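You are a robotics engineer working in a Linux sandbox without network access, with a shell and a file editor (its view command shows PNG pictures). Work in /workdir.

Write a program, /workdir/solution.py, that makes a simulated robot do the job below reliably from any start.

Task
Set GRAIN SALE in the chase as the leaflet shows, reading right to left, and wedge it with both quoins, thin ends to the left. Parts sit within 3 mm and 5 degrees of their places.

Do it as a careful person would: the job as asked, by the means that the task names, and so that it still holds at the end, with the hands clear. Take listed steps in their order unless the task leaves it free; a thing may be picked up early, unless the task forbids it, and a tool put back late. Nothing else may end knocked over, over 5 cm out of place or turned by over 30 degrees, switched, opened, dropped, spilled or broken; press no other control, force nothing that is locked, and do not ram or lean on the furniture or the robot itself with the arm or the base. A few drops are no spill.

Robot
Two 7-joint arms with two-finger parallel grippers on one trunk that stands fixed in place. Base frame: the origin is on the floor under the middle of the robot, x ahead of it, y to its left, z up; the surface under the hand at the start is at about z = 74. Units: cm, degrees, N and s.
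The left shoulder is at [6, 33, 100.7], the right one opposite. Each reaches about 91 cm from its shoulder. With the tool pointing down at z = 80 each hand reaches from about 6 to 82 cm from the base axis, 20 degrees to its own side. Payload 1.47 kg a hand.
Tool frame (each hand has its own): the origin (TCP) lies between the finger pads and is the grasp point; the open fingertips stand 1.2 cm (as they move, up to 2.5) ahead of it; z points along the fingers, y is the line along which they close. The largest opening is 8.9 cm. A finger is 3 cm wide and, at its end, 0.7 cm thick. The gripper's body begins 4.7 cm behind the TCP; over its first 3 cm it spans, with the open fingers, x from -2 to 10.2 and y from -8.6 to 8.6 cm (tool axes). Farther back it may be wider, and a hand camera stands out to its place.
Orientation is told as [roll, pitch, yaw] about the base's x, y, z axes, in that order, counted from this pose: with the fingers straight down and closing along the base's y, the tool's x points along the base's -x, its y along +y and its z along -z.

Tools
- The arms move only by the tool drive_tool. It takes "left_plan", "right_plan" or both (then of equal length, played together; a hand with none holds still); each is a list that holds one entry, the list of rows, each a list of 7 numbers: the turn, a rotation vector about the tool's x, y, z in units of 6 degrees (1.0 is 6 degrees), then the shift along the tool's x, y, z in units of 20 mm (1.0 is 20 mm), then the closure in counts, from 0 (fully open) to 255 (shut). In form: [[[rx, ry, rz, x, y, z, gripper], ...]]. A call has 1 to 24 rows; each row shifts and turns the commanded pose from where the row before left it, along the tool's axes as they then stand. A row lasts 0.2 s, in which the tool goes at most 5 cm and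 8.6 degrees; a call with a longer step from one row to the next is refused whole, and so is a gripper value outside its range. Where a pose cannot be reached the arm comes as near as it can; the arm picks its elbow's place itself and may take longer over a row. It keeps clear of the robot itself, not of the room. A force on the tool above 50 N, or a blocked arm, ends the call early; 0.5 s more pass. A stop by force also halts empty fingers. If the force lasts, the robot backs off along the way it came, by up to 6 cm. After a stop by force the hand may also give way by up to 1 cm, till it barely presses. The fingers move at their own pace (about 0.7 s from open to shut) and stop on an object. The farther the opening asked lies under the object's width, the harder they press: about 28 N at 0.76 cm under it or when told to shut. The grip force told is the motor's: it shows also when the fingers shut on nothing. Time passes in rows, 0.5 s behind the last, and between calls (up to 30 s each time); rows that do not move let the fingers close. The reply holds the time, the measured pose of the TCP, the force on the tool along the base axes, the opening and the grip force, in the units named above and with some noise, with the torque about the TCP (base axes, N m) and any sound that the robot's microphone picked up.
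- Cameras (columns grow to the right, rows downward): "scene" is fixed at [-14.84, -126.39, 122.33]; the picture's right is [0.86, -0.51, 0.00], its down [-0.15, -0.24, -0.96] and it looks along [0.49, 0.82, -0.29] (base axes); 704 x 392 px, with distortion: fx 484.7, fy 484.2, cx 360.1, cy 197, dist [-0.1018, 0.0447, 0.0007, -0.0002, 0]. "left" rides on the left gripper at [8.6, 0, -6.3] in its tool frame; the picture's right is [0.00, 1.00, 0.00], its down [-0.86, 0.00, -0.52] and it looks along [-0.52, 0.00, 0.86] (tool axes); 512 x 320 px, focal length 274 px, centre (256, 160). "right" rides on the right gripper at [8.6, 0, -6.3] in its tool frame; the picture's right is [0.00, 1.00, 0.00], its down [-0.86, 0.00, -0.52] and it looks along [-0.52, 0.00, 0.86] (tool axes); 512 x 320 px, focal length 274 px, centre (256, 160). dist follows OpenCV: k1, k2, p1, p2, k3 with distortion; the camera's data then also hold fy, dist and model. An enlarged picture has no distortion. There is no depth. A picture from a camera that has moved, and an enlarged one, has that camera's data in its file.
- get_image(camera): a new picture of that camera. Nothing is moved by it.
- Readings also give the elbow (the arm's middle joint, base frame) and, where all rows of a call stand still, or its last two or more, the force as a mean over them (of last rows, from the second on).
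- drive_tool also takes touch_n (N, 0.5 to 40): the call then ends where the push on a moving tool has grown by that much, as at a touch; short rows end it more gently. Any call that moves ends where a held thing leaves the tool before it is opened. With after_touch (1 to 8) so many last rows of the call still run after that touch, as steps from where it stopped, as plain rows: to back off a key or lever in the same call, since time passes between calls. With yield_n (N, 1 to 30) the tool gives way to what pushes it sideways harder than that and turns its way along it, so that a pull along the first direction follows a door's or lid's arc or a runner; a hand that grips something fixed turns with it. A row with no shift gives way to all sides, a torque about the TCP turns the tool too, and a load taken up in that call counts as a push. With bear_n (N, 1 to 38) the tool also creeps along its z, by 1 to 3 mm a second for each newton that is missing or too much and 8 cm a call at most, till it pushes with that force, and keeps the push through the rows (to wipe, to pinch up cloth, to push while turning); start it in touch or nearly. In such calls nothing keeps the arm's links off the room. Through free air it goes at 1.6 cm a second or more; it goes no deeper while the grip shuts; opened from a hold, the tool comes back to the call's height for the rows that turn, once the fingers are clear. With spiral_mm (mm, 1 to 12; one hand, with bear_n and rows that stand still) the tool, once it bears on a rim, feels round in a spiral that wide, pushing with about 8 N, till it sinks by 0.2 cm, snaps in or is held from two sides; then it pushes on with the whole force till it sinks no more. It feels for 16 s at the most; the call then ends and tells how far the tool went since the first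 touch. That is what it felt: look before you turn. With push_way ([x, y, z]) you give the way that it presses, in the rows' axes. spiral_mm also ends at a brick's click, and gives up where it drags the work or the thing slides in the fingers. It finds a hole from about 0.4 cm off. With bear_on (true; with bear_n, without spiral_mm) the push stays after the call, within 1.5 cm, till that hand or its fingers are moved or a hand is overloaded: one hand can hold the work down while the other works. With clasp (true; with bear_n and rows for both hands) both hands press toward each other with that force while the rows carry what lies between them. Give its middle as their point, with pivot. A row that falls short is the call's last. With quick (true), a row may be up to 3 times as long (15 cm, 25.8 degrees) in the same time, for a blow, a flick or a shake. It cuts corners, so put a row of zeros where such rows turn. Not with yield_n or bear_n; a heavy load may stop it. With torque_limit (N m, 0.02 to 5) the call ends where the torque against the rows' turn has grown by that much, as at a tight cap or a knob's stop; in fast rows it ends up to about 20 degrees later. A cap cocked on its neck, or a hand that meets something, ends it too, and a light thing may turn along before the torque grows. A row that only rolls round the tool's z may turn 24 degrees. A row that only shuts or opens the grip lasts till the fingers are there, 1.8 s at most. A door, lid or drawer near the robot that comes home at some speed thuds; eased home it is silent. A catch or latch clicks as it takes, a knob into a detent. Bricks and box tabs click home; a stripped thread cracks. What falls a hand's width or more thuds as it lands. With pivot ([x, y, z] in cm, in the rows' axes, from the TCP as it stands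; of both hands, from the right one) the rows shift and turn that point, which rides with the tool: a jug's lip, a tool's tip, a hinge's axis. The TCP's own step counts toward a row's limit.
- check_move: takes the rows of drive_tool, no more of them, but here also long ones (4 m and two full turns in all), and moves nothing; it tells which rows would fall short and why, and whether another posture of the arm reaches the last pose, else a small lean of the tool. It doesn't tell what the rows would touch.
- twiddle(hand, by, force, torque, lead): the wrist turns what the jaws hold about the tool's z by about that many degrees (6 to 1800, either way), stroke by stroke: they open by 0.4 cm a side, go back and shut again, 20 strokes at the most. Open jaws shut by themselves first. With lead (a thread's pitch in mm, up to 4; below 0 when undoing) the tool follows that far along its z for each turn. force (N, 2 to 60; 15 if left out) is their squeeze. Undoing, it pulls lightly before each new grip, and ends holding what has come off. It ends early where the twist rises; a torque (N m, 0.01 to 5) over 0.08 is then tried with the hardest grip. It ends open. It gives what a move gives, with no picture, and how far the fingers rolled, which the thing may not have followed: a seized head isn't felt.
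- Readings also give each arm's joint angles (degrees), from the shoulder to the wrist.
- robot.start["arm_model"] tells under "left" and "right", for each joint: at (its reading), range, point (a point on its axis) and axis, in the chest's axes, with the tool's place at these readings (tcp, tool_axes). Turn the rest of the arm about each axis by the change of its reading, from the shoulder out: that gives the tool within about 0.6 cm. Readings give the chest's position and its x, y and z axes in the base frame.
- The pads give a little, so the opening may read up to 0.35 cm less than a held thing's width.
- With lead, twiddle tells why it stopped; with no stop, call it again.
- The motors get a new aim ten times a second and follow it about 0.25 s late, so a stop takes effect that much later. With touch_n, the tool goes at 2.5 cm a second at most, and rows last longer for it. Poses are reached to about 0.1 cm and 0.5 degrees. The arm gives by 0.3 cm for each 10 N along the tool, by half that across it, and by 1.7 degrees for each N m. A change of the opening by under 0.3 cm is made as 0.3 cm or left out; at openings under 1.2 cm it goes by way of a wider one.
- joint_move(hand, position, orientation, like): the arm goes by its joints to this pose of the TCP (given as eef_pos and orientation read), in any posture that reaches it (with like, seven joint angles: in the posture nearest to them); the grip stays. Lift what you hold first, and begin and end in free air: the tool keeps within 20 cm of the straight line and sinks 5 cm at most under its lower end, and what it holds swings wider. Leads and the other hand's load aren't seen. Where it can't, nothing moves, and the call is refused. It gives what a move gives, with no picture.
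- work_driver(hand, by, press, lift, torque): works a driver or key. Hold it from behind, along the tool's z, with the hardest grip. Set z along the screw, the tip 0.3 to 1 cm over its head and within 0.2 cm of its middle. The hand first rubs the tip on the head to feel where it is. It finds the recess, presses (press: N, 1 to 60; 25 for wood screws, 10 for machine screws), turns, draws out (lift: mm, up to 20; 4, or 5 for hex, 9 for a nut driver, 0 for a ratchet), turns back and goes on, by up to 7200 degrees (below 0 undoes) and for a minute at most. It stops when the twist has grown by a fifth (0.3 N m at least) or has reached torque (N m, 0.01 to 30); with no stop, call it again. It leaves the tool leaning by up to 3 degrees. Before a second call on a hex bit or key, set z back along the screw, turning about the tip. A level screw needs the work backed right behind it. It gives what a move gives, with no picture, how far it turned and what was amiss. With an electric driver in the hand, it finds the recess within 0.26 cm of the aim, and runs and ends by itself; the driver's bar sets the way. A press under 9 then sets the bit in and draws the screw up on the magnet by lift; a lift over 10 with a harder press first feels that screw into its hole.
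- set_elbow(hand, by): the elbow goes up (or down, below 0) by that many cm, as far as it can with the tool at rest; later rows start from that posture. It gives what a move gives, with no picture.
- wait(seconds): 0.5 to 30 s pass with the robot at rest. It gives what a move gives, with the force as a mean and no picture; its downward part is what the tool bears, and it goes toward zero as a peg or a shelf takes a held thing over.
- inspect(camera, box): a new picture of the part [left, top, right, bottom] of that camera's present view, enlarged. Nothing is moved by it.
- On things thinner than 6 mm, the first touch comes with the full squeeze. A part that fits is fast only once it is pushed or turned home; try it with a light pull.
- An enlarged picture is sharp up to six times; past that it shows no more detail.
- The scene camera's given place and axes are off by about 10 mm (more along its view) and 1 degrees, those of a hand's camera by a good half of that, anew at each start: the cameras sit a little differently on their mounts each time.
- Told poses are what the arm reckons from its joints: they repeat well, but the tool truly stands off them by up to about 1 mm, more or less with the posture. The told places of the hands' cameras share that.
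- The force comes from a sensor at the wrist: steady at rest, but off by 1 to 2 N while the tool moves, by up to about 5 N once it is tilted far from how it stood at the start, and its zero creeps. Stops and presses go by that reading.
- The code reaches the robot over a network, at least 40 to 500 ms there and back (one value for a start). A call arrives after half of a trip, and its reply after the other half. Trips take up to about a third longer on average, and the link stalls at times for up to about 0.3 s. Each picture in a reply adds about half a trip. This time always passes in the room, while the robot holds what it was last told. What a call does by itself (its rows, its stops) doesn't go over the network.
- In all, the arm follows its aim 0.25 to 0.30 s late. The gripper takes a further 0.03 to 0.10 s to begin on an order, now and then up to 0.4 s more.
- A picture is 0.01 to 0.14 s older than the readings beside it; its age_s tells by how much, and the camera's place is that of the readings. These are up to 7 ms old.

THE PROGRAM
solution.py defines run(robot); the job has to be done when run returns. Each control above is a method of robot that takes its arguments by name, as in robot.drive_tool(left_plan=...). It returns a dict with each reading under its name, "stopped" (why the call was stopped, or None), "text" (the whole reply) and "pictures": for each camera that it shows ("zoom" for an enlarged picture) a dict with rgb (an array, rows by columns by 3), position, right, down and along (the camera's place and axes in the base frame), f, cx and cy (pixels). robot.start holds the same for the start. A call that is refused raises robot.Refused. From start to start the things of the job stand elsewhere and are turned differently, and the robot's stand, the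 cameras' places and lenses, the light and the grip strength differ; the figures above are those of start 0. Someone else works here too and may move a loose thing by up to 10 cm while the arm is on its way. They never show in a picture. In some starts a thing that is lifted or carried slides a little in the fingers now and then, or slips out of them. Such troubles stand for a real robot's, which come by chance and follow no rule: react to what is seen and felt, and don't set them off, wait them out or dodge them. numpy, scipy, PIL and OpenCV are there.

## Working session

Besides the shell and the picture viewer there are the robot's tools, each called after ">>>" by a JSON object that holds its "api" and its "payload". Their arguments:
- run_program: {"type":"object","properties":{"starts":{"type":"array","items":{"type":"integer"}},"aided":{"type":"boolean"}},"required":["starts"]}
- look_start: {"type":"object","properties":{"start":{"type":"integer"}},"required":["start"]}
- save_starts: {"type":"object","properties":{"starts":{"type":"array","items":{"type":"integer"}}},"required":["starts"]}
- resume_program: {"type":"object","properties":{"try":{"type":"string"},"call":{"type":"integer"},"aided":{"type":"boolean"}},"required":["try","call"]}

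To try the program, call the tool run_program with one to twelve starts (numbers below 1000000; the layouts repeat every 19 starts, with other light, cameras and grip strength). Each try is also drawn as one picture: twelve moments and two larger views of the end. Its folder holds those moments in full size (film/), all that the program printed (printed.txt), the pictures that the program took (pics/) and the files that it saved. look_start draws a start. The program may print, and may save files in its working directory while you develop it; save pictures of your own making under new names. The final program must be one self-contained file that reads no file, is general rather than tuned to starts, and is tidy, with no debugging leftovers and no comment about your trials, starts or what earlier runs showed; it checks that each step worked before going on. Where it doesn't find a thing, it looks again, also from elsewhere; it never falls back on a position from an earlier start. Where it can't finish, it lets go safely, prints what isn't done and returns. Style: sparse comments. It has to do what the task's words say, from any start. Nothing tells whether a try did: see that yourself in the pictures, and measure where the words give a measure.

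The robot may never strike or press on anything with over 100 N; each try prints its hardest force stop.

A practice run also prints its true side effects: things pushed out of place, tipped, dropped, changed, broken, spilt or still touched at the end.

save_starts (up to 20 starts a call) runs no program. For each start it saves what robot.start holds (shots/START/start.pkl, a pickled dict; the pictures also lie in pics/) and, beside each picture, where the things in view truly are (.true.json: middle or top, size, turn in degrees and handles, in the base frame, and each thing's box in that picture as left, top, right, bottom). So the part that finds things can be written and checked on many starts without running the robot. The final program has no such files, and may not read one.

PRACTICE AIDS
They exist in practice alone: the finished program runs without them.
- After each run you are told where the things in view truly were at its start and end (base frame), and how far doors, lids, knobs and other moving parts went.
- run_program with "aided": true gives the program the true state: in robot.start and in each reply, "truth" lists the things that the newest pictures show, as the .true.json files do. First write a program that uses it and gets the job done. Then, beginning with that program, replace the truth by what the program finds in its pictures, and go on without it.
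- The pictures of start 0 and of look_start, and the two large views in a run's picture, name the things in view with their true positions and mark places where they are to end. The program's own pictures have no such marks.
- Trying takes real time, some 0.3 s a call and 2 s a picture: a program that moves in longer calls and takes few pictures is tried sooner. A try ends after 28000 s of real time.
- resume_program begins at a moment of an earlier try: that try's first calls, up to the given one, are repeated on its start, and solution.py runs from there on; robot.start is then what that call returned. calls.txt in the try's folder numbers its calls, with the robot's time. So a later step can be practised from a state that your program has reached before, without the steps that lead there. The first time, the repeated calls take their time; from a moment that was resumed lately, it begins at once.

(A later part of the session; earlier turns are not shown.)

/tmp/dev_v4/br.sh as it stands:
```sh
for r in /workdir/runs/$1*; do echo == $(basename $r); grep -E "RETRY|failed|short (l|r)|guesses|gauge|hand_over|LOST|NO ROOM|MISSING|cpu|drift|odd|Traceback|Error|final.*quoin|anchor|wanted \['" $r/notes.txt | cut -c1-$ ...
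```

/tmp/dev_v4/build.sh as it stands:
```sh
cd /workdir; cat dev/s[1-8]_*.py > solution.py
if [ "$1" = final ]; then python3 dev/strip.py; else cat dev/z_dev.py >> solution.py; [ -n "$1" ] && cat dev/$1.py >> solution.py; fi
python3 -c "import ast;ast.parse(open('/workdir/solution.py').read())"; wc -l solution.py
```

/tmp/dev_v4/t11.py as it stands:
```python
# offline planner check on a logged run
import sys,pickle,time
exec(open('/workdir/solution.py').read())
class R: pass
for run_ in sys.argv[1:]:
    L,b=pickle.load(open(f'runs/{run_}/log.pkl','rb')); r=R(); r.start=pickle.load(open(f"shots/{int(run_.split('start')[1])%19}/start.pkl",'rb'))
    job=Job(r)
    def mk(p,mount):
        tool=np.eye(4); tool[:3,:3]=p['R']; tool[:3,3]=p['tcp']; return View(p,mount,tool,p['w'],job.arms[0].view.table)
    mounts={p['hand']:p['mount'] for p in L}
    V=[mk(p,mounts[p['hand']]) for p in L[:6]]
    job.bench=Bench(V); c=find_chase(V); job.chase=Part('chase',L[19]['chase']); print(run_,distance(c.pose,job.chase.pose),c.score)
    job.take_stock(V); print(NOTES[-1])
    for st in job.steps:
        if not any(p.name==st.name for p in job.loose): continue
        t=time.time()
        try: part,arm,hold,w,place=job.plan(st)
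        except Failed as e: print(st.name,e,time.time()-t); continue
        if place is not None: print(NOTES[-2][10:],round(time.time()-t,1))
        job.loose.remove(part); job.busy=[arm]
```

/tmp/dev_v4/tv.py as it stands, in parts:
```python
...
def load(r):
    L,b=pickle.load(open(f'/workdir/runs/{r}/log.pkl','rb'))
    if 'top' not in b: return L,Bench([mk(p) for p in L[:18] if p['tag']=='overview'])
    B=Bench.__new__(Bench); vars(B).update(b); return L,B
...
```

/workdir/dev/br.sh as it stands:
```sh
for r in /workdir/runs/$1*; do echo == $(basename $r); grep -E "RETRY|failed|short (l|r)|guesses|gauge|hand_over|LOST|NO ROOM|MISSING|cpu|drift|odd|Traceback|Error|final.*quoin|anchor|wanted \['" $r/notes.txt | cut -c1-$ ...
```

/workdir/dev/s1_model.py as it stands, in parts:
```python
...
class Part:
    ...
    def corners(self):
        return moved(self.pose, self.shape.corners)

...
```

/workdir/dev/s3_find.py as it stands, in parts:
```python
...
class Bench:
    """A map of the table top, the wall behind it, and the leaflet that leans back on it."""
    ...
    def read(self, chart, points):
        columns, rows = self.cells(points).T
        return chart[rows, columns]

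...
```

```bash
cd /workdir; cat dev/tv.py; cat dev/x1.py | head -40; cat dev/last.py; cat dev/st.py
```

```text
import pickle,time,sys,os
for f in ('s1_model','s2_view','s3_find'): exec(open(f'/workdir/dev/{f}.py').read())
NAME={'steel chase':'chase','long furniture stick':'long stick','short furniture stick':'short stick','brass rule':'rule','blank quad':'quad','tapered foot stick':'foot stick'}
def kind(n): return NAME.get(n) or (n.split()[1].upper() if 'letter' in n else n)
def tpose(t): return flat(*t['centre'][:2],74,t['yaw'])
TONES={}
def mk(p):
    tool=np.eye(4); tool[:3,:3]=p['R']; tool[:3,3]=p['tcp']
    v=View(p,p['mount'],tool,p['w'],p.get('table',TONES.get(p['hand'],np.array([-.15,-.19,5.0])))); TONES[p['hand']]=v.table; v.tag=p['tag']; v.raw=p['rgb']; return v
def known(p):
    ch=p['chase']
    return [Part(n,q) for n,q in p['loose']]+[Part(n,ch@q) for n,q in p['placed']]+[Part('chase',ch)]
def load(r):
    L,b=pickle.load(open(f'/workdir/runs/{r}/log.pkl','rb'))
    if 'top' not in b: return L,Bench([mk(p) for p in L[:18] if p['tag']=='overview'])
    B=Bench.__new__(Bench); vars(B).update(b); return L,B
def draw(v,things,K=2,others=()):
    im=cv2.resize(np.asarray(v.raw),None,fx=K,fy=K,interpolation=cv2.INTER_CUBIC)
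    for part in things:
        e=Edges(v,part,others); e.match(part.pose,1.5)
        good=e.weight*np.exp(-.5*(e.misses(part.pose)/.9)**2)
        for q,g in zip(e.pixels(part.pose),good):
            cv2.circle(im,tuple(np.int32(np.round(((q+.5)*K-.5)*16))),12,(0,255,255) if g>.5 else (255,0,255),-1,cv2.LINE_AA,4)
    return im
def gain_im(c,k=0):
    g=c.gains[k]; return np.uint8(np.dstack([(-g).clip(0,1)*160,g.clip(0,1)*255,c.signs*160]))
def sheet(ims,cols=2,name='/tmp/a.png'):
    ims=list(ims)
    while len(ims)%cols: ims.append(ims[0]*0)
    cv2.imwrite(name,np.vstack([np.hstack(ims[i:i+cols]) for i in range(0,len(ims),cols)])[...,::-1])
np.set_printoptions(precision=2,suppress=True,linewidth=170)

def run(robot):
    global JOB
    L, b = pickle.load(open("/workdir/runs/012_start9/log.pkl", "rb")) if False else (None, None)
    s = robot.start
    print({k: v for k, v in s.items() if k not in ("pictures", "arm_model", "text")})
    print(list(s))
import pickle,sys,glob,numpy as np,cv2
exec(open('/workdir/dev/tv.py').read())
ims=[]
for r in sys.argv[1:]:
  for f in sorted(glob.glob(f'/workdir/runs/{r}*/log.pkl')):
    L,_=pickle.load(open(f,'rb'))
    p=[p for p in L if p['tag']=='review'][-1]; v=mk(p)
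    xs=np.arange(-11,11,.055); pts=moved(p['chase'],grid(xs,xs[::-1],2.7))
    im=np.uint8(sample(np.float32(p['rgb']),v.project(pts).reshape(len(xs),len(xs),2)).clip(0,255))
    cv2.putText(im,f.split('/')[-2],(4,14),0,.5,(255,0,255),1); ims.append(im)
sheet(ims,min(len(ims),3 if len(ims)<7 else 4))
import sys,re,numpy as np,glob
keys=dict(offset=[],touch=[],push=[],wall=[],seen=[],chase=[],spot=[])
for r in sys.argv[1:]:
  for f in glob.glob(f'/workdir/runs/{r}*/notes.txt'):
    for l in open(f):
        w=l.split()
        if len(w)<4: continue
        k=w[2]
        try:
            if k=='offset': keys[k].append(float(w[3]))
            elif k in('touch','push'): keys[k].append(float(w[4]))
            elif k=='wall': keys[k].append(float(w[3]))
            elif k=='seen': keys[k].append(float(re.search(r' (-?\d\.\d\d) \[',l).group(1)))
            elif k=='chase': keys[k].append(float(w[-2]))
            elif k=='spot' and 'MISSING' not in l: keys[k].append(max(map(float,l.split(']')[-1].split())))
        except Exception as e: print(l,e)
for k,v in keys.items():
    v=np.sort(v); print(k,len(v),'low',v[:6].round(2),'med',np.median(v).round(2),'high',v[-6:].round(2))
```

```bash
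cd /workdir; sed -i 's/|drift|odd//' dev/br.sh; sh dev/build.sh; python3 - <<'EOF'
import pickle,glob,json,numpy as np
exec(open('/workdir/dev/tv.py').read())
for f in sorted(glob.glob('/workdir/runs/01[127]*/log.pkl')):
    L,b=pickle.load(open(f,'rb'))
    if not b or 'top' not in b: continue
    top=b['top']; xs=Bench.XS[top.any(0)]
    far=max(Part(n,q).corners()[:,0].max() for p in L[18:30] for n,q in p['loose'])
    print(f.split('/')[-2], xs.min(), xs.max(), round(far,1), b['leaflet'] is not None and b['leaflet'][:2,3])
EOF
python3 dev/t11.py 012_start10 012_start11 012_start12 012_start13 012_start16 012_start18 012_start3 012_start4 012_start6 012_start7 012_start9 011_start0 011_start14 011_start2 017_start5 010_start17 010_start8 2>&1 | cut -c1-160
```

```text
2143 solution.py
011_start0 25.0 84.5 75.1 [64.55 -8.25]
011_start14 25.5 84.5 63.5 [64.68 15.25]
011_start2 30.0 89.5 80.0 [68.79  8.25]
012_start10 30.0 89.5 80.4 [68.05  8.  ]
012_start11 40.0 99.5 80.1 [76.29  7.25]
012_start12 35.5 94.5 80.5 [73.18 -5.25]
012_start13 35.0 94.5 76.0 [74.08  7.5 ]
012_start16 25.0 84.5 73.9 [64.25 -6.25]
012_start18 40.0 99.5 89.0 [79.75  3.  ]
012_start3 40.0 100.0 86.8 [78.56 -6.5 ]
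012_start4 35.5 94.5 85.6 [74.69 -2.  ]
012_start6 40.0 99.5 80.1 [78.27 -1.75]
012_start7 35.0 94.5 77.9 [74.25 -7.25]
012_start9 35.5 94.5 88.3 [74.69  3.  ]
017_start11 40.0 99.5 80.0 [76.3   7.25]
017_start12 35.0 94.5 80.5 [73.18 -5.25]
017_start18 40.0 99.5 89.1 [79.68  3.  ]
017_start5 35.0 94.5 81.2 [75.15  3.  ]
017_start9 35.5 94.5 88.3 [74.75  3.  ]
012_start10 0.16360142232713296 0.8048171968950374
   0.0 p0 take_stock 17 wanted [] low []
relay quad ('right', array([-23.,   0.,   0.]), np.float64(1.8), array([38., 16.]), array([-68.,   0.,   0.])) 0.1
012_start11 0.08032860043879887 0.8301589525722202
   0.0 p0 take_stock 16 wanted ['rule'] low []
relay quad ('right', array([186.,   0.,   0.]), np.float64(5.0), array([ 48., -26.]), array([186.,   0.,   0.])) 0.1
relay red quoin ('right', array([-76.,   0.,   0.]), np.float64(1.84), array([ 60.08, -13.98]), array([-76.,   0.,   0.])) 0.6
relay green quoin ('right', array([205.,   0.,   0.]), np.float64(2.46), array([ 50.03, -24.07]), array([205.,   0.,   0.])) 0.4
012_start12 0.05885735099542019 0.7548017273480229
   0.0 p0 take_stock 16 wanted ['L'] low ['rule:0.74'] cpu=4
relay R ('left', array([-46.,   0.,   0.]), np.float64(5.0), array([62., 12.]), array([-46.,   0.,   0.])) 0.3
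relay G ('left', array([62.,  0.,  0.]), np.float64(5.0), array([56., 18.]), array([62.,  0.,  0.])) 0.9
012_start13 0.14765170479720796 0.7905452113023251
   0.0 p0 take_stock 17 wanted [] low []
012_start16 0.049235447691752164 0.804789954881917
   0.0 p0 take_stock 17 wanted [] low [] cpu=5
012_start18 0.10762666344791434 0.8444593004270154
   0.0 p0 take_stock 17 wanted [] low [] cpu=3
relay short stick ('left', array([215.,  24.,  -0.]), np.float64(1.7), array([74., 50.]), array([170.,  24.,   0.])) 0.3
relay N ('left', array([173.,  24.,   0.]), np.float64(5.0), array([70., 16.]), array([218.,  24.,   0.])) 1.7
012_start3 0.05062143057222042 0.7986649764960344
   0.0 p0 take_stock 17 wanted [] low ['rule:0.82', 'green quoin:0.80'] cpu=5
relay A ('left', array([159.,   0.,   0.]), np.float64(5.0), array([60., 14.]), array([159.,   0.,   0.])) 0.3
relay R ('left', array([269.,   0.,   0.]), np.float64(5.0), array([60., 12.]), array([269.,   0.,   0.])) 0.3
relay G ('left', array([187.,   8.,   0.]), np.float64(5.0), array([60., 14.]), array([187.,   8.,   0.])) 0.7
012_start4 0.10034352476396317 0.8250568727349074
   0.0 p0 take_stock 17 wanted [] low [] cpu=4
relay R ('left', array([146.,  32.,   0.]), np.float64(5.0), array([66., 18.]), array([146.,  32.,   0.])) 1.0
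012_start6 0.1609087522435282 0.7922873274931174
   0.0 p0 take_stock 17 wanted [] low [] cpu=4
relay A ('left', array([198.,   8.,  -0.]), np.float64(5.0), array([64., 34.]), array([198.,   8.,  -0.])) 0.2
012_start7 0.10810574787560889 0.7866799673589515
   0.0 p0 take_stock 17 wanted [] low ['rule:0.80'] cpu=4
012_start9 0.08555401301718822 0.8456435359025758
   0.0 p0 take_stock 17 wanted [] low [] cpu=3
relay long stick ('right', array([ 35., -10.,  -0.]), np.float64(1.7), array([ 74., -32.]), array([ 35., -10.,  -0.])) 0.2
relay I ('left', array([-26., -18.,  -0.]), np.float64(1.6), array([64., 26.]), array([-26., -18.,  -0.])) 0.4
011_start0 0.06710667332814504 0.853189326554164
   0.0 p0 take_stock 17 wanted [] low ['rule:0.80'] cpu=4
011_start14 0.1298100858062505 0.7592922754976046
   0.0 p0 take_stock 17 wanted [] low [] cpu=4
011_start2 0.04936576812070411 0.8442441384024374
   0.0 p0 take_stock 17 wanted [] low []
relay red quoin ('right', array([ 89., -18.,  -0.]), np.float64(4.0), array([ 62.  , -16.08]), array([ 89., -18.,  -0.])) 0.8
relay green quoin ('right', array([95.,  0.,  0.]), np.float64(2.46), array([ 49.95, -34.06]), array([140.,   0.,   0.])) 0.3
017_start5 0.017783801467018922 0.7793579512444594
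   0.0 p0 take_stock 17 wanted [] low []
010_start17 0.21925040956471256 0.7954047479713044
   0.0 p0 take_stock 16 wanted ['S'] low [] cpu=4
relay long stick ('right', array([ 59., -18.,  -0.]), np.float64(1.7), array([ 74., -30.]), array([ 59., -18.,  -0.])) 0.2
relay short stick ('left', array([-38., -18.,   0.]), np.float64(1.7), array([62., 18.]), array([-38., -18.,   0.])) 0.2
relay G ('left', array([262.,   0.,   0.]), np.float64(3.4), array([60., 18.]), array([262.,   0.,   0.])) 0.2
010_start8 0.1455845171487194 0.7931868694367195
   0.0 p0 take_stock 16 wanted ['long stick'] low ['rule:0.82']
relay R ('left', array([245., -10.,   0.]), np.float64(5.0), array([72., 18.]), array([245., -10.,   0.])) 0.2
relay L ('left', array([60., 24.,  0.]), np.float64(5.0), array([62., 18.]), array([60., 24.,  0.])) 0.6
```

>>> {"api": "run_program", "payload": {"starts": [114,115,116,117,118,119,120,121,122,123]}}

```text
start 114: the program ran to its end; ended at 990 s after 631 calls; force stops 0; side effects: none; picture: runs/018_start114/film.png
truly, at the start (base frame, cm): steel chase middle [48.9, -8.6, 75.0], turned -87.0 degrees; long furniture stick middle [57.0, -31.5, 74.8], turned -77.0 degrees; short furniture stick middle [61.2, 12.7, 74.8], turned -175.0 degrees; brass rule middle [44.3, -38.2, 75.2], turned 169.0 degrees; wooden g letter middle [43.0, 9.5, 75.2], turned -87.0 degrees; wooden r letter middle [36.2, 20.2, 75.2], turned 102.0 degrees; wooden a letter middle [64.9, 25.2, 75.2], turned -138.0 degrees; wooden i letter middle [48.7, 25.6, 75.2], turned 112.0 degrees; wooden n letter middle [52.2, 7.1, 75.2], turned -90.0 degrees; blank quad middle [39.9, -46.9, 74.8], turned 21.0 degrees; wooden s letter middle [33.3, -9.7, 75.2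], turned -131.0 degrees; wooden a letter middle [59.9, 33.6, 75.2], turned 155.0 degrees; wooden l letter middle [31.3, 4.8, 75.2], turned 1.0 degrees; wooden e letter middle [40.4, 32.2, 75.2], turned -155.0 degrees; blank quad middle [72.5, -34.1, 74.8], turned -95.0 degrees; tapered foot stick middle [42.2, -25.1, 74.8], turned -167.0 degrees
truly, at the end (base frame, cm): steel chase middle [48.9, -8.6, 75.0], turned -87.0 degrees; long furniture stick middle [56.2, -8.2, 75.5], turned -87.0 degrees; short furniture stick middle [49.5, -0.7, 75.5], turned 93.0 degrees; brass rule middle [50.0, -9.4, 75.9], turned -87.0 degrees; wooden g letter middle [53.3, -15.3, 75.9], turned -87.0 degrees; wooden r letter middle [53.1, -12.0, 75.9], turned -87.0 degrees; wooden a letter middle [52.9, -8.6, 75.9], turned -87.0 degrees; wooden i letter middle [52.7, -6.0, 75.9], turned 93.0 degrees; wooden n letter middle [52.5, -3.3, 75.9], turned -87.0 degrees; blank quad middle [46.7, -2.6, 75.5], turned 93.0 degrees; wooden s letter middle [47.4, -14.0, 75.9], turned -87.0 degrees; wooden a letter middle [47.2, -10.7, 75.9], turned -87.0 degrees; wooden l letter middle [47.0, -7.6, 75.9], turned -87.0 degrees; wooden e letter middle [46.8, -4.9, 75.9], turned -87.0 degrees; blank quad middle [47.5, -16.4, 75.5], turned -87.0 degrees; tapered foot stick middle [43.4, -8.9, 75.5], turned -87.0 degrees
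The forme is set and wedged.
17 placed 2 retries

start 115: the program ran to its end; ended at 1241 s after 694 calls; force stops 0; side effects: none; picture: runs/018_start115/film.png
truly, at the start (base frame, cm): steel chase middle [64.5, -3.6, 75.0], turned -101.0 degrees; long furniture stick middle [73.0, -43.6, 74.8], turned -24.0 degrees; short furniture stick middle [60.7, 18.5, 74.8], turned -19.0 degrees; brass rule middle [89.5, -32.6, 75.2], turned -163.0 degrees; wooden g letter middle [46.6, 0.1, 75.2], turned 109.0 degrees; wooden r letter middle [50.6, 41.9, 75.2], turned 132.0 degrees; wooden a letter middle [44.9, 9.9, 75.2], turned -90.0 degrees; wooden i letter middle [80.6, 32.6, 75.2], turned 117.0 degrees; wooden n letter middle [70.0, 19.5, 75.2], turned 52.0 degrees; blank quad middle [67.1, -52.3, 74.8], turned 155.0 degrees; wooden s letter middle [51.8, 18.8, 75.2], turned 56.0 degrees; wooden a letter middle [77.1, 45.0, 75.2], turned -142.0 degrees; wooden l letter middle [89.1, 25.6, 75.2], turned 128.0 degrees; wooden e letter middle [56.2, 32.9, 75.2], turned 108.0 degrees; blank quad middle [54.2, -29.4, 74.8], turned 6.0 degrees; tapered foot stick middle [46.6, -15.8, 74.8], turned 103.0 degrees
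truly, at the end (base frame, cm): steel chase middle [64.5, -3.6, 75.0], turned -101.0 degrees; long furniture stick middle [71.7, -5.0, 75.5], turned -101.0 degrees; short furniture stick middle [67.2, 3.9, 75.5], turned -101.0 degrees; brass rule middle [65.4, -4.7, 75.9], turned -101.0 degrees; wooden g letter middle [67.0, -11.2, 75.9], turned -101.0 degrees; wooden r letter middle [67.7, -7.9, 75.9], turned -101.0 degrees; wooden a letter middle [68.4, -4.6, 75.9], turned -101.0 degrees; wooden i letter middle [68.9, -2.0, 75.9], turned 79.0 degrees; wooden n letter middle [69.4, 0.6, 75.9], turned -101.0 degrees; blank quad middle [61.2, -10.9, 75.5], turned -101.0 degrees; wooden s letter middle [61.7, -8.4, 75.9], turned -101.0 degrees; wooden a letter middle [62.3, -5.2, 75.9], turned -101.0 degrees; wooden l letter middle [62.9, -2.1, 75.9], turned -101.0 degrees; wooden e letter middle [63.5, 0.5, 75.9], turned -101.0 degrees; blank quad middle [63.9, 2.8, 75.5], turned 79.0 degrees; tapered foot stick middle [59.1, -2.5, 75.5], turned -101.0 degrees
The forme is set and wedged.
17 placed 2 retries

start 116: the program ran to its end; ended at 1119 s after 651 calls; force stops 0; side effects: none; picture: runs/018_start116/film.png
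truly, at the start (base frame, cm): steel chase middle [45.2, 10.9, 75.0], turned -44.0 degrees; long furniture stick middle [65.0, -17.5, 74.8], turned -84.0 degrees; short furniture stick middle [62.9, 53.0, 74.8], turned -14.0 degrees; brass rule middle [60.6, -15.7, 75.2], turned 94.0 degrees; wooden g letter middle [66.9, 33.3, 75.2], turned -91.0 degrees; wooden r letter middle [46.6, 48.0, 75.2], turned -28.0 degrees; wooden a letter middle [50.5, 39.0, 75.2], turned -83.0 degrees; wooden i letter middle [64.1, 18.6, 75.2], turned 32.0 degrees; wooden n letter middle [74.7, 39.5, 75.2], turned 96.0 degrees; blank quad middle [43.4, -20.7, 74.8], turned -134.0 degrees; wooden s letter middle [42.0, 38.8, 75.2], turned 136.0 degrees; wooden a letter middle [52.7, 31.4, 75.2], turned -20.0 degrees; wooden l letter middle [34.3, 35.5, 75.2], turned -140.0 degrees; wooden e letter middle [64.1, 11.1, 75.2], turned -104.0 degrees; blank quad middle [56.4, -37.8, 74.8], turned 146.0 degrees; tapered foot stick middle [51.9, -13.9, 74.8], turned 71.0 degrees
truly, at the end (base frame, cm): steel chase middle [45.2, 10.9, 75.0], turned -44.0 degrees; long furniture stick middle [50.3, 16.1, 75.5], turned -44.0 degrees; short furniture stick middle [40.3, 17.2, 75.5], turned -44.0 degrees; brass rule middle [46.5, 11.1, 75.9], turned 136.0 degrees; wooden g letter middle [52.9, 8.9, 75.9], turned -44.0 degrees; wooden r letter middle [50.5, 11.2, 75.9], turned -44.0 degrees; wooden a letter middle [45.3, 8.2, 75.9], turned -44.0 degrees; wooden i letter middle [46.2, 15.4, 75.9], turned 136.0 degrees; wooden n letter middle [44.3, 17.3, 75.9], turned -44.0 degrees; blank quad middle [39.5, 13.9, 75.5], turned -44.0 degrees; wooden s letter middle [47.7, 5.9, 75.9], turned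 -44.0 degrees; wooden a letter middle [48.1, 13.6, 75.9], turned -44.0 degrees; wooden l letter middle [43.1, 10.4, 75.9], turned -44.0 degrees; wooden e letter middle [41.1, 12.3, 75.9], turned -44.0 degrees; blank quad middle [49.4, 4.2, 75.5], turned 136.0 degrees; tapered foot stick middle [41.3, 7.0, 75.5], turned -44.0 degrees
The forme is set and wedged.
17 placed 1 retries

start 117: the program ran to its end; ended at 1098 s after 618 calls; force stops 0; side effects: none; picture: runs/018_start117/film.png
truly, at the start (base frame, cm): steel chase middle [64.9, -5.2, 75.0], turned -98.0 degrees; long furniture stick middle [78.0, -38.6, 74.8], turned 165.0 degrees; short furniture stick middle [45.5, 17.7, 74.8], turned -132.0 degrees; brass rule middle [74.5, -45.2, 75.2], turned 7.0 degrees; wooden g letter middle [80.4, 28.2, 75.2], turned 7.0 degrees; wooden r letter middle [72.2, 21.1, 75.2], turned -91.0 degrees; wooden a letter middle [61.4, 14.4, 75.2], turned 158.0 degrees; wooden i letter middle [67.6, 41.3, 75.2], turned 29.0 degrees; wooden n letter middle [56.8, 32.1, 75.2], turned -84.0 degrees; blank quad middle [54.0, -23.9, 74.8], turned 23.0 degrees; wooden s letter middle [70.4, 12.4, 75.2], turned -27.0 degrees; wooden a letter middle [73.1, 34.7, 75.2], turned -93.0 degrees; wooden l letter middle [45.5, -5.1, 75.2], turned -141.0 degrees; wooden e letter middle [49.2, 4.4, 75.2], turned 76.0 degrees; blank quad middle [72.7, -30.8, 74.8], turned -36.0 degrees; tapered foot stick middle [47.8, -23.3, 74.8], turned 94.0 degrees
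truly, at the end (base frame, cm): steel chase middle [64.9, -5.2, 75.0], turned -98.0 degrees; long furniture stick middle [72.2, -6.1, 75.5], turned 82.0 degrees; short furniture stick middle [67.1, 2.5, 75.5], turned -98.0 degrees; brass rule middle [65.9, -6.1, 75.9], turned 82.0 degrees; wooden g letter middle [67.9, -12.5, 75.9], turned -98.0 degrees; wooden r letter middle [68.4, -9.2, 75.9], turned -98.0 degrees; wooden a letter middle [68.8, -5.9, 75.9], turned -98.0 degrees; wooden i letter middle [69.2, -3.3, 75.9], turned -98.0 degrees; wooden n letter middle [69.6, -0.6, 75.9], turned -98.0 degrees; blank quad middle [63.9, 1.2, 75.5], turned 82.0 degrees; wooden s letter middle [62.4, -10.1, 75.9], turned -98.0 degrees; wooden a letter middle [62.9, -6.8, 75.9], turned -98.0 degrees; wooden l letter middle [63.3, -3.8, 75.9], turned -98.0 degrees; wooden e letter middle [63.6, -1.1, 75.9], turned -98.0 degrees; blank quad middle [62.1, -12.5, 75.5], turned 82.0 degrees; tapered foot stick middle [59.5, -4.4, 75.5], turned -98.0 degrees
The forme is set and wedged.
17 placed 0 retries

start 118: the program ran to its end; ended at 1043 s after 601 calls; force stops 0; side effects: none; picture: runs/018_start118/film.png
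truly, at the start (base frame, cm): steel chase middle [61.1, -0.5, 75.0], turned -172.0 degrees; long furniture stick middle [71.9, -38.4, 74.8], turned -57.0 degrees; short furniture stick middle [76.3, 38.6, 74.8], turned -149.0 degrees; brass rule middle [64.0, -22.1, 75.2], turned -93.0 degrees; wooden g letter middle [49.4, 18.2, 75.2], turned -83.0 degrees; wooden r letter middle [82.8, 25.5, 75.2], turned 146.0 degrees; wooden a letter middle [53.6, 35.4, 75.2], turned 125.0 degrees; wooden i letter middle [64.0, 18.5, 75.2], turned 90.0 degrees; wooden n letter middle [52.0, 27.6, 75.2], turned -166.0 degrees; blank quad middle [69.3, -15.7, 74.8], turned -98.0 degrees; wooden s letter middle [40.6, -4.0, 75.2], turned 38.0 degrees; wooden a letter middle [62.3, 43.2, 75.2], turned -1.0 degrees; wooden l letter middle [74.5, 29.3, 75.2], turned 131.0 degrees; wooden e letter middle [40.6, 7.1, 75.2], turned -87.0 degrees; blank quad middle [41.3, -11.8, 74.8], turned 150.0 degrees; tapered foot stick middle [51.2, -23.5, 74.8], turned 174.0 degrees
truly, at the end (base frame, cm): steel chase middle [61.1, -0.5, 75.0], turned -172.0 degrees; long furniture stick middle [62.2, -7.7, 75.5], turned 8.0 degrees; short furniture stick middle [69.1, -0.5, 75.5], turned -172.0 degrees; brass rule middle [60.4, -1.7, 75.9], turned 8.0 degrees; wooden g letter middle [54.8, -5.4, 75.9], turned -172.0 degrees; wooden r letter middle [58.1, -4.9, 75.9], turned -172.0 degrees; wooden a letter middle [61.5, -4.4, 75.9], turned -172.0 degrees; wooden i letter middle [64.1, -4.1, 75.9], turned 8.0 degrees; wooden n letter middle [66.8, -3.7, 75.9], turned -172.0 degrees; blank quad middle [53.2, 0.2, 75.5], turned -172.0 degrees; wooden s letter middle [55.6, 0.6, 75.9],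 turned -172.0 degrees; wooden a letter middle [58.9, 1.0, 75.9], turned -172.0 degrees; wooden l letter middle [62.0, 1.5, 75.9], turned -172.0 degrees; wooden e letter middle [64.7, 1.9, 75.9], turned -172.0 degrees; blank quad middle [66.9, 2.2, 75.5], turned 8.0 degrees; tapered foot stick middle [60.4, 5.0, 75.5], turned -172.0 degrees
The forme is set and wedged.
17 placed 1 retries

start 119: the program ran to its end; ended at 1059 s after 585 calls; force stops 0; side effects: none; picture: runs/018_start119/film.png
truly, at the start (base frame, cm): steel chase middle [58.7, 3.0, 75.0], turned -90.0 degrees; long furniture stick middle [56.0, -17.4, 74.8], turned -118.0 degrees; short furniture stick middle [76.1, 40.2, 74.8], turned -118.0 degrees; brass rule middle [65.9, -18.2, 75.2], turned -107.0 degrees; wooden g letter middle [53.3, 18.4, 75.2], turned -38.0 degrees; wooden r letter middle [65.2, 23.8, 75.2], turned 32.0 degrees; wooden a letter middle [41.7, 13.4, 75.2], turned 85.0 degrees; wooden i letter middle [54.3, 26.5, 75.2], turned -76.0 degrees; wooden n letter middle [46.1, 23.9, 75.2], turned 0.0 degrees; blank quad middle [39.7, -23.0, 74.8], turned 79.0 degrees; wooden s letter middle [42.8, -6.4, 75.2], turned 138.0 degrees; wooden a letter middle [70.4, 32.4, 75.2], turned 165.0 degrees; wooden l letter middle [49.7, 33.8, 75.2], turned 30.0 degrees; wooden e letter middle [62.1, 35.7, 75.2], turned -48.0 degrees; blank quad middle [67.9, -36.8, 74.8], turned 42.0 degrees; tapered foot stick middle [46.4, -21.1, 74.8], turned 89.0 degrees
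truly, at the end (base frame, cm): steel chase middle [58.7, 3.0, 75.0], turned -90.0 degrees; long furniture stick middle [66.0, 3.1, 75.5], turned -90.0 degrees; short furniture stick middle [59.8, 10.9, 75.5], turned -90.0 degrees; brass rule middle [59.8, 2.2, 75.9], turned -90.0 degrees; wooden g letter middle [62.7, -3.9, 75.9], turned -90.0 degrees; wooden r letter middle [62.7, -0.5, 75.9], turned -90.0 degrees; wooden a letter middle [56.9, 1.1, 75.9], turned -90.0 degrees; wooden i letter middle [62.7, 5.5, 75.9], turned -90.0 degrees; wooden n letter middle [62.7, 8.2, 75.9], turned -90.0 degrees; blank quad middle [56.9, -4.7, 75.5], turned 90.0 degrees; wooden s letter middle [56.9, -2.2, 75.9], turned -90.0 degrees; wooden a letter middle [62.7, 2.9, 75.9], turned -90.0 degrees; wooden l letter middle [56.9, 4.2, 75.9], turned -90.0 degrees; wooden e letter middle [56.9, 6.9, 75.9], turned -90.0 degrees; blank quad middle [56.9, 9.2, 75.5], turned 90.0 degrees; tapered foot stick middle [53.2, 3.0, 75.5], turned -90.0 degrees
The forme is set and wedged.
17 placed 0 retries

start 120: the program ran to its end; ended at 1174 s after 604 calls; force stops 0; side effects: none; picture: runs/018_start120/film.png
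truly, at the start (base frame, cm): steel chase middle [63.7, -2.0, 75.0], turned -90.0 degrees; long furniture stick middle [50.9, -44.1, 74.8], turned 169.0 degrees; short furniture stick middle [48.2, 25.7, 74.8], turned -64.0 degrees; brass rule middle [49.6, -32.0, 75.2], turned 73.0 degrees; wooden g letter middle [43.5, 17.9, 75.2], turned -68.0 degrees; wooden r letter middle [70.2, 31.0, 75.2], turned 9.0 degrees; wooden a letter middle [51.5, 41.2, 75.2], turned -156.0 degrees; wooden i letter middle [45.0, 9.6, 75.2], turned -147.0 degrees; wooden n letter middle [69.6, 40.1, 75.2], turned 158.0 degrees; blank quad middle [44.0, -8.4, 74.8], turned 4.0 degrees; wooden s letter middle [54.4, 18.0, 75.2], turned -169.0 degrees; wooden a letter middle [77.7, 47.8, 75.2], turned 17.0 degrees; wooden l letter middle [61.1, 22.0, 75.2], turned -61.0 degrees; wooden e letter middle [66.3, 13.1, 75.2], turned 62.0 degrees; blank quad middle [48.2, 2.2, 74.8], turned 46.0 degrees; tapered foot stick middle [50.7, -13.9, 74.8], turned -86.0 degrees
truly, at the end (base frame, cm): steel chase middle [63.7, -2.0, 75.0], turned -90.0 degrees; long furniture stick middle [71.1, -2.0, 75.5], turned 90.0 degrees; short furniture stick middle [64.9, 5.9, 75.5], turned -90.0 degrees; brass rule middle [64.8, -2.9, 75.9], turned 90.0 degrees; wooden g letter middle [67.7, -8.9, 75.9], turned -90.0 degrees; wooden r letter middle [67.7, -5.6, 75.9], turned -90.0 degrees; wooden a letter middle [67.7, -2.2, 75.9], turned -90.0 degrees; wooden i letter middle [67.7, 0.4, 75.9], turned -90.0 degrees; wooden n letter middle [67.7, 3.1, 75.9], turned -90.0 degrees; blank quad middle [61.9, -9.7, 75.5], turned 90.0 degrees; wooden s letter middle [61.9, -7.3, 75.9], turned -90.0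 degrees; wooden a letter middle [61.9, -3.9, 75.9], turned -90.0 degrees; wooden l letter middle [61.9, -0.8, 75.9], turned -90.0 degrees; wooden e letter middle [61.9, 1.9, 75.9], turned -90.0 degrees; blank quad middle [61.9, 4.1, 75.5], turned 90.0 degrees; tapered foot stick middle [58.2, -1.9, 75.5], turned -90.0 degrees
The forme is set and wedged.
17 placed 0 retries

start 121: the program ran to its end; ended at 1248 s after 633 calls; force stops 0; side effects: none; picture: runs/018_start121/film.png
truly, at the start (base frame, cm): steel chase middle [55.0, -1.6, 75.0], turned 0.0 degrees; long furniture stick middle [67.0, -41.4, 74.8], turned -26.0 degrees; short furniture stick middle [62.9, 24.8, 74.8], turned -7.0 degrees; brass rule middle [60.4, -24.9, 75.2], turned -93.0 degrees; wooden g letter middle [74.2, 40.6, 75.2], turned 165.0 degrees; wooden r letter middle [56.2, 43.3, 75.2], turned -123.0 degrees; wooden a letter middle [47.3, 29.0, 75.2], turned 70.0 degrees; wooden i letter middle [65.6, 12.0, 75.2], turned 129.0 degrees; wooden n letter middle [75.8, 29.0, 75.2], turned 179.0 degrees; blank quad middle [41.0, -9.1, 74.8], turned -161.0 degrees; wooden s letter middle [39.9, 16.6, 75.2], turned -146.0 degrees; wooden a letter middle [39.5, 33.2, 75.2], turned 129.0 degrees; wooden l letter middle [55.2, 13.9, 75.2], turned -149.0 degrees; wooden e letter middle [50.5, -19.5, 75.2], turned 100.0 degrees; blank quad middle [69.3, -31.3, 74.8], turned 80.0 degrees; tapered foot stick middle [41.4, -28.1, 74.8], turned 67.0 degrees
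truly, at the end (base frame, cm): steel chase middle [55.0, -1.6, 75.0], turned 0.0 degrees; long furniture stick middle [55.0, 5.7, 75.5], turned 0.0 degrees; short furniture stick middle [47.1, -0.5, 75.5], turned 0.0 degrees; brass rule middle [55.8, -0.5, 75.9], turned 0.0 degrees; wooden g letter middle [61.9, 2.4, 75.9], turned 0.0 degrees; wooden r letter middle [58.6, 2.4, 75.9], turned 0.0 degrees; wooden a letter middle [55.2, 2.4, 75.9], turned 0.0 degrees; wooden i letter middle [52.6, 2.4, 75.9], turned 0.0 degrees; wooden n letter middle [49.9, 2.4, 75.9], turned 0.0 degrees; blank quad middle [48.8, -3.4, 75.5], turned -180.0 degrees; wooden s letter middle [60.3, -3.4, 75.9], turned 0.0 degrees; wooden a letter middle [56.9, -3.4, 75.9], turned 0.0 degrees; wooden l letter middle [53.8, -3.4, 75.9], turned 0.0 degrees; wooden e letter middle [51.1, -3.4, 75.9], turned 0.0 degrees; blank quad middle [62.7, -3.4, 75.5], turned -180.0 degrees; tapered foot stick middle [55.0, -7.1, 75.5], turned 0.0 degrees
The forme is set and wedged.
17 placed 1 retries

start 122: the program ran to its end; ended at 1020 s after 640 calls; force stops 0; side effects: none; picture: runs/018_start122/film.png
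truly, at the start (base frame, cm): steel chase middle [48.1, -8.3, 75.0], turned -89.0 degrees; long furniture stick middle [47.5, -53.4, 74.8], turned -151.0 degrees; short furniture stick middle [32.8, 30.7, 74.8], turned 27.0 degrees; brass rule middle [57.5, -34.8, 75.2], turned 174.0 degrees; wooden g letter middle [41.7, 19.3, 75.2], turned 82.0 degrees; wooden r letter middle [72.3, 15.9, 75.2], turned 64.0 degrees; wooden a letter middle [41.1, 8.7, 75.2], turned 133.0 degrees; wooden i letter middle [27.9, 13.5, 75.2], turned -153.0 degrees; wooden n letter middle [51.2, 24.0, 75.2], turned -67.0 degrees; blank quad middle [29.8, -19.7, 74.8], turned -78.0 degrees; wooden s letter middle [49.2, 7.4, 75.2], turned -39.0 degrees; wooden a letter middle [51.4, 37.1, 75.2], turned 1.0 degrees; wooden l letter middle [63.4, 14.4, 75.2], turned -119.0 degrees; wooden e letter middle [64.7, 30.6, 75.2], turned 82.0 degrees; blank quad middle [30.5, -4.5, 74.8], turned -128.0 degrees; tapered foot stick middle [37.8, -36.6, 74.8], turned 80.0 degrees
truly, at the end (base frame, cm): steel chase middle [48.1, -8.3, 75.0], turned -89.0 degrees; long furniture stick middle [55.5, -8.1, 75.5], turned -89.0 degrees; short furniture stick middle [49.1, -0.4, 75.5], turned -89.0 degrees; brass rule middle [49.2, -9.1, 75.9], turned -89.0 degrees; wooden g letter middle [52.2, -15.1, 75.9], turned -89.0 degrees; wooden r letter middle [52.2, -11.8, 75.9], turned -89.0 degrees; wooden a letter middle [46.3, -10.3, 75.9], turned -89.0 degrees; wooden i letter middle [52.1, -5.8, 75.9], turned -89.0 degrees; wooden n letter middle [52.0, -3.1, 75.9], turned -89.0 degrees; blank quad middle [46.4, -16.0, 75.5], turned -89.0 degrees; wooden s letter middle [46.4, -13.6, 75.9],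 turned -89.0 degrees; wooden a letter middle [52.1, -8.4, 75.9], turned -89.0 degrees; wooden l letter middle [46.3, -7.1, 75.9], turned -89.0 degrees; wooden e letter middle [46.2, -4.4, 75.9], turned -89.0 degrees; blank quad middle [46.2, -2.1, 75.5], turned -89.0 degrees; tapered foot stick middle [42.6, -8.3, 75.5], turned -89.0 degrees
The forme is set and wedged.
17 placed 1 retries

start 123: the program ran to its end; ended at 1147 s after 718 calls; force stops 0; side effects: none; picture: runs/018_start123/film.png
truly, at the start (base frame, cm): steel chase middle [59.5, 1.1, 75.0], turned -78.0 degrees; long furniture stick middle [80.7, -28.1, 74.8], turned -145.0 degrees; short furniture stick middle [76.7, 31.3, 74.8], turned -104.0 degrees; brass rule middle [65.8, -23.4, 75.2], turned -92.0 degrees; wooden g letter middle [69.7, 40.2, 75.2], turned -71.0 degrees; wooden r letter middle [59.0, 53.2, 75.2], turned -67.0 degrees; wooden a letter middle [37.6, 0.1, 75.2], turned 1.0 degrees; wooden i letter middle [84.3, 39.1, 75.2], turned -116.0 degrees; wooden n letter middle [64.9, 20.9, 75.2], turned -126.0 degrees; blank quad middle [41.3, -28.1, 74.8], turned 108.0 degrees; wooden s letter middle [42.1, 24.6, 75.2], turned 56.0 degrees; wooden a letter middle [41.5, 11.9, 75.2], turned -144.0 degrees; wooden l letter middle [46.1, 35.6, 75.2], turned 152.0 degrees; wooden e letter middle [56.4, 23.2, 75.2], turned 35.0 degrees; blank quad middle [63.6, -43.4, 74.8], turned 70.0 degrees; tapered foot stick middle [54.0, -17.5, 74.8], turned -26.0 degrees
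truly, at the end (base frame, cm): steel chase middle [59.5, 1.1, 75.0], turned -78.0 degrees; long furniture stick middle [66.6, 2.6, 75.5], turned -78.0 degrees; short furniture stick middle [58.9, 9.1, 75.5], turned -78.0 degrees; brass rule middle [60.7, 0.5, 75.9], turned -78.0 degrees; wooden g letter middle [64.8, -4.8, 75.9], turned -78.0 degrees; wooden r letter middle [64.1, -1.6, 75.9], turned -78.0 degrees; wooden a letter middle [58.1, -1.2, 75.9], turned -78.0 degrees; wooden i letter middle [62.9, 4.3, 75.9], turned -78.0 degrees; wooden n letter middle [62.3, 6.9, 75.9], turned -78.0 degrees; blank quad middle [59.2, -6.8, 75.5], turned -78.0 degrees; wooden s letter middle [58.7, -4.4, 75.9], turned -78.0 degrees; wooden a letter middle [63.4, 1.7, 75.9], turned -78.0 degrees; wooden l letter middle [57.4, 1.9, 75.9], turned -78.0 degrees; wooden e letter middle [56.9, 4.5, 75.9], turned -78.0 degrees; blank quad middle [56.4, 6.8, 75.5], turned 102.0 degrees; tapered foot stick middle [54.1, 0.0, 75.5], turned -78.0 degrees
The forme is set and wedged.
17 placed 2 retries
```

```bash
cd /workdir; sh dev/br.sh 018 150; python3 dev/st.py 018; python3 dev/last.py 018; grep -h "drift\|odd" runs/018*/notes.txt | wc -l
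```

```text
== 018_start114
 322.4 p40 failed take<bring<advance<work<run<run<<module><_run_code
 322.4 p40 RETRY it is not where it was seen
 335.0 p41 spot MISSING
 802.2 p80 failed settle<move<lift<take<bring<advance<work<run
 802.2 p80 RETRY it slipped out of the fingers
 828.9 p86 guesses foot stick [ 43.47 -25.08  75.5 ] 5 [ 42.28 -25.04  74.  ][  -0.    -0.  -166.4] [0. 0. 1.]1.98 [ 0.  0. -1.]1.93 [-0.1  1.  -0. ]1
 838.5 p86 gauge 1.84 [1.83 1.84 1.6  1.78 1.6  1.6  1.6  1.77] [0. 0. 1.]
 845.9 p87 anchor [-0.04 -0.02  0.  ][0. 0. 0.] 0.79
 986.8 p102 anchor [-0.11  0.    0.  ][0.  0.  0.1] 0.75
final red quoin [-0.09  0.07 -0.02]
final green quoin [-0.03  0.08 -0.04]
== 018_start115
 214.4 p29 failed settle<travel<go<set_in<bring<advance<work
 214.4 p29 RETRY it slipped out of the fingers
 250.1 p40 guesses N [69.84 18.64 75.5 ] 5 [69.78 18.47 74.  ][ 0.   0.  44.2] [0. 0. 1.]1.89 [0. 0. 1.]1.84 [ 0.  0. -1.]0.42 [ 0.  0. -1.]0.42
 258.0 p41 anchor [0.06 0.02 0.  ][0. 0. 0.] 0.85
 633.5 p69 failed travel<go<put_down<bring<advance<work<run
 633.5 p69 RETRY there is no free way
1237.7 p114 anchor [0.11 0.25 0.  ][0. 0. 0.] 0.73
final red quoin [ 0.04  0.06 -0.09]
final green quoin [ 0.02  0.07 -0.48]
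== 018_start116
 714.5 p67 failed settle<move<lift<take<bring<advance<work<run
 714.5 p67 RETRY it slipped out of the fingers
 743.4 p78 guesses A [50.5  39.54 75.5 ] 5 [50.72 39.34 74.  ][  0.    0.  -83.1] [0. 0. 1.]1.59 [0. 0. 1.]1.31 [ 0.  0. -1.]0.47 [ 0.  0. -1.]0.47
1115.0 p111 anchor [-0.1  -0.03  0.  ][0. 0. 0.] 0.94
final red quoin [-0.17  0.08  0.44]
final green quoin [-0.12  0.22  0.2 ]
== 018_start117
1095.4 p96 anchor [ 0.14 -0.02  0.  ][ 0.   0.  -0.1] 0.82
final red quoin [-0.01  0.09 -0.11]
final green quoin [-0.08  0.09 -0.16]
== 018_start118
  97.0 p19 failed take<bring<advance<work<run<run<<module><_run_code
  97.0 p19 RETRY it is not where it was seen
 110.7 p20 spot MISSING
1040.7 p95 anchor [ 0.07 -0.05  0.  ][0.  0.  0.2] 0.77
final red quoin [-0.09  0.04  0.03]
final green quoin [-0.03  0.05  0.03]
== 018_start119
1055.9 p91 anchor [-0.16  0.03  0.  ][ 0.  0. -0.] 0.74
final red quoin [-0.09  0.06  0.  ]
final green quoin [-0.    0.06 -0.08]
== 018_start120
1165.6 p95 anchor [ 0.04 -0.08  0.  ][ 0.   0.  -0.2] 0.92
final red quoin [ 0.03  0.08 -0.  ]
final green quoin [0.09 0.17 0.92]
== 018_start121
  95.1 p18 take_stock 15 wanted ['rule', 'foot stick'] low []
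 923.1 p79 failed settle<travel<go<set_in<bring<advance<work
 923.1 p79 RETRY it slipped out of the fingers
 965.5 p90 guesses quad [ 68.92 -30.87  75.5 ] 5 [ 68.89 -30.81  74.  ][ 0.   0.  82.8] [0. 0. 1.]1.64 [0. 0. 1.]1.63 [ 0.  0. -1.]1.61 [ 0.  0. -1.]1
 978.0 p90 gauge 1.80 [1.8 1.8 1.8 1.8 1.6 1.6 1.6 1.6] [0. 0. 1.]
1241.7 p109 anchor [0.12 0.04 0.  ][ 0.   0.  -0.1] 0.90
final red quoin [ 0.02  0.1  -0.03]
final green quoin [-0.04  0.1   0.17]
== 018_start122
  74.3 p18 take_stock 16 wanted ['long stick'] low []
 754.6 p79 failed take<bring<advance<work<run<run<<module><_run_code
 754.6 p79 RETRY it is not where it was seen
 764.6 p80 anchor [ 0. -0.  0.][ 0.   0.  -0.1] 0.88
 771.5 p81 spot MISSING
1017.5 p105 anchor [0.02 0.02 0.  ][ 0.  0. -0.] 0.83
final red quoin [-0.01  0.1  -0.29]
final green quoin [-0.04  0.1  -0.02]
== 018_start123
  75.5 p18 take_stock 16 wanted ['rule'] low []
 245.2 p37 failed settle<travel<go<set_in<bring<advance<work
 245.2 p37 RETRY it slipped out of the fingers
 273.7 p48 guesses N [64.99 20.89 75.5 ] 5 [64.98 20.72 74.  ][  -0.    -0.  -122.8] [0. 0. 1.]1.85 [0. 0. 1.]1.79 [ 0.  0. -1.]0.48 [ 0.  0. -1.]0.47
 280.9 p49 anchor [0.07 0.02 0.  ][0.  0.  0.1] 0.79
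 678.3 p82 failed settle<move<lift<take<bring<advance<work<run
 678.3 p82 RETRY it slipped out of the fingers
 706.8 p93 guesses E [35.25 35.08 75.5 ] 5 [34.62 37.2  76.18][-148.5    2.3   99.8] [-0.9 -0.  -0.4]0.33
 731.3 p103 guesses E [55.61 24.37 75.5 ] 5 [56.   23.25 74.  ][ 0.   0.  30.7] [0. 0. 1.]1.50 [0. 0. 1.]1.27 [ 0.  0. -1.]0.50 [ 0.  0. -1.]0.49
 739.9 p104 anchor [0.05 0.01 0.  ][0.  0.  0.2] 0.77
1140.6 p140 anchor [ 0.21 -0.    0.  ][0. 0. 0.] 0.86
final red quoin [ 0.04  0.07 -0.03]
final green quoin [-0.1   0.25  0.83]
offset 192 low [-0.4 -0.3 -0.3 -0.2 -0.2 -0.2] med 0.0 high [0.3 0.3 0.3 0.3 0.3 0.4]
touch 170 low [-0.33 -0.24 -0.23 -0.2  -0.15 -0.14] med 0.09 high [0.24 0.27 0.29 0.31 0.31 0.36]
push 174 low [0. 0. 0. 0. 0. 0.] med 0.48 high [0.84 0.85 0.86 0.87 0.9  0.95]
wall 91 low [-0.09 -0.08 -0.08 -0.07 -0.07 -0.07] med -0.02 high [0.07 0.1  0.17 0.2  0.21 0.29]
seen 386 low [0.   0.   0.   0.6  0.63 0.71] med 0.89 high [0.99 0.99 0.99 0.99 0.99 0.99]
chase 347 low [0.53 0.56 0.61 0.62 0.62 0.62] med 0.81 high [0.94 0.94 0.94 0.94 0.95 0.95]
spot 199 low [0.   0.04 0.16 0.7  0.75 0.76] med 0.91 high [0.98 0.98 0.98 0.98 0.98 0.98]
89
```

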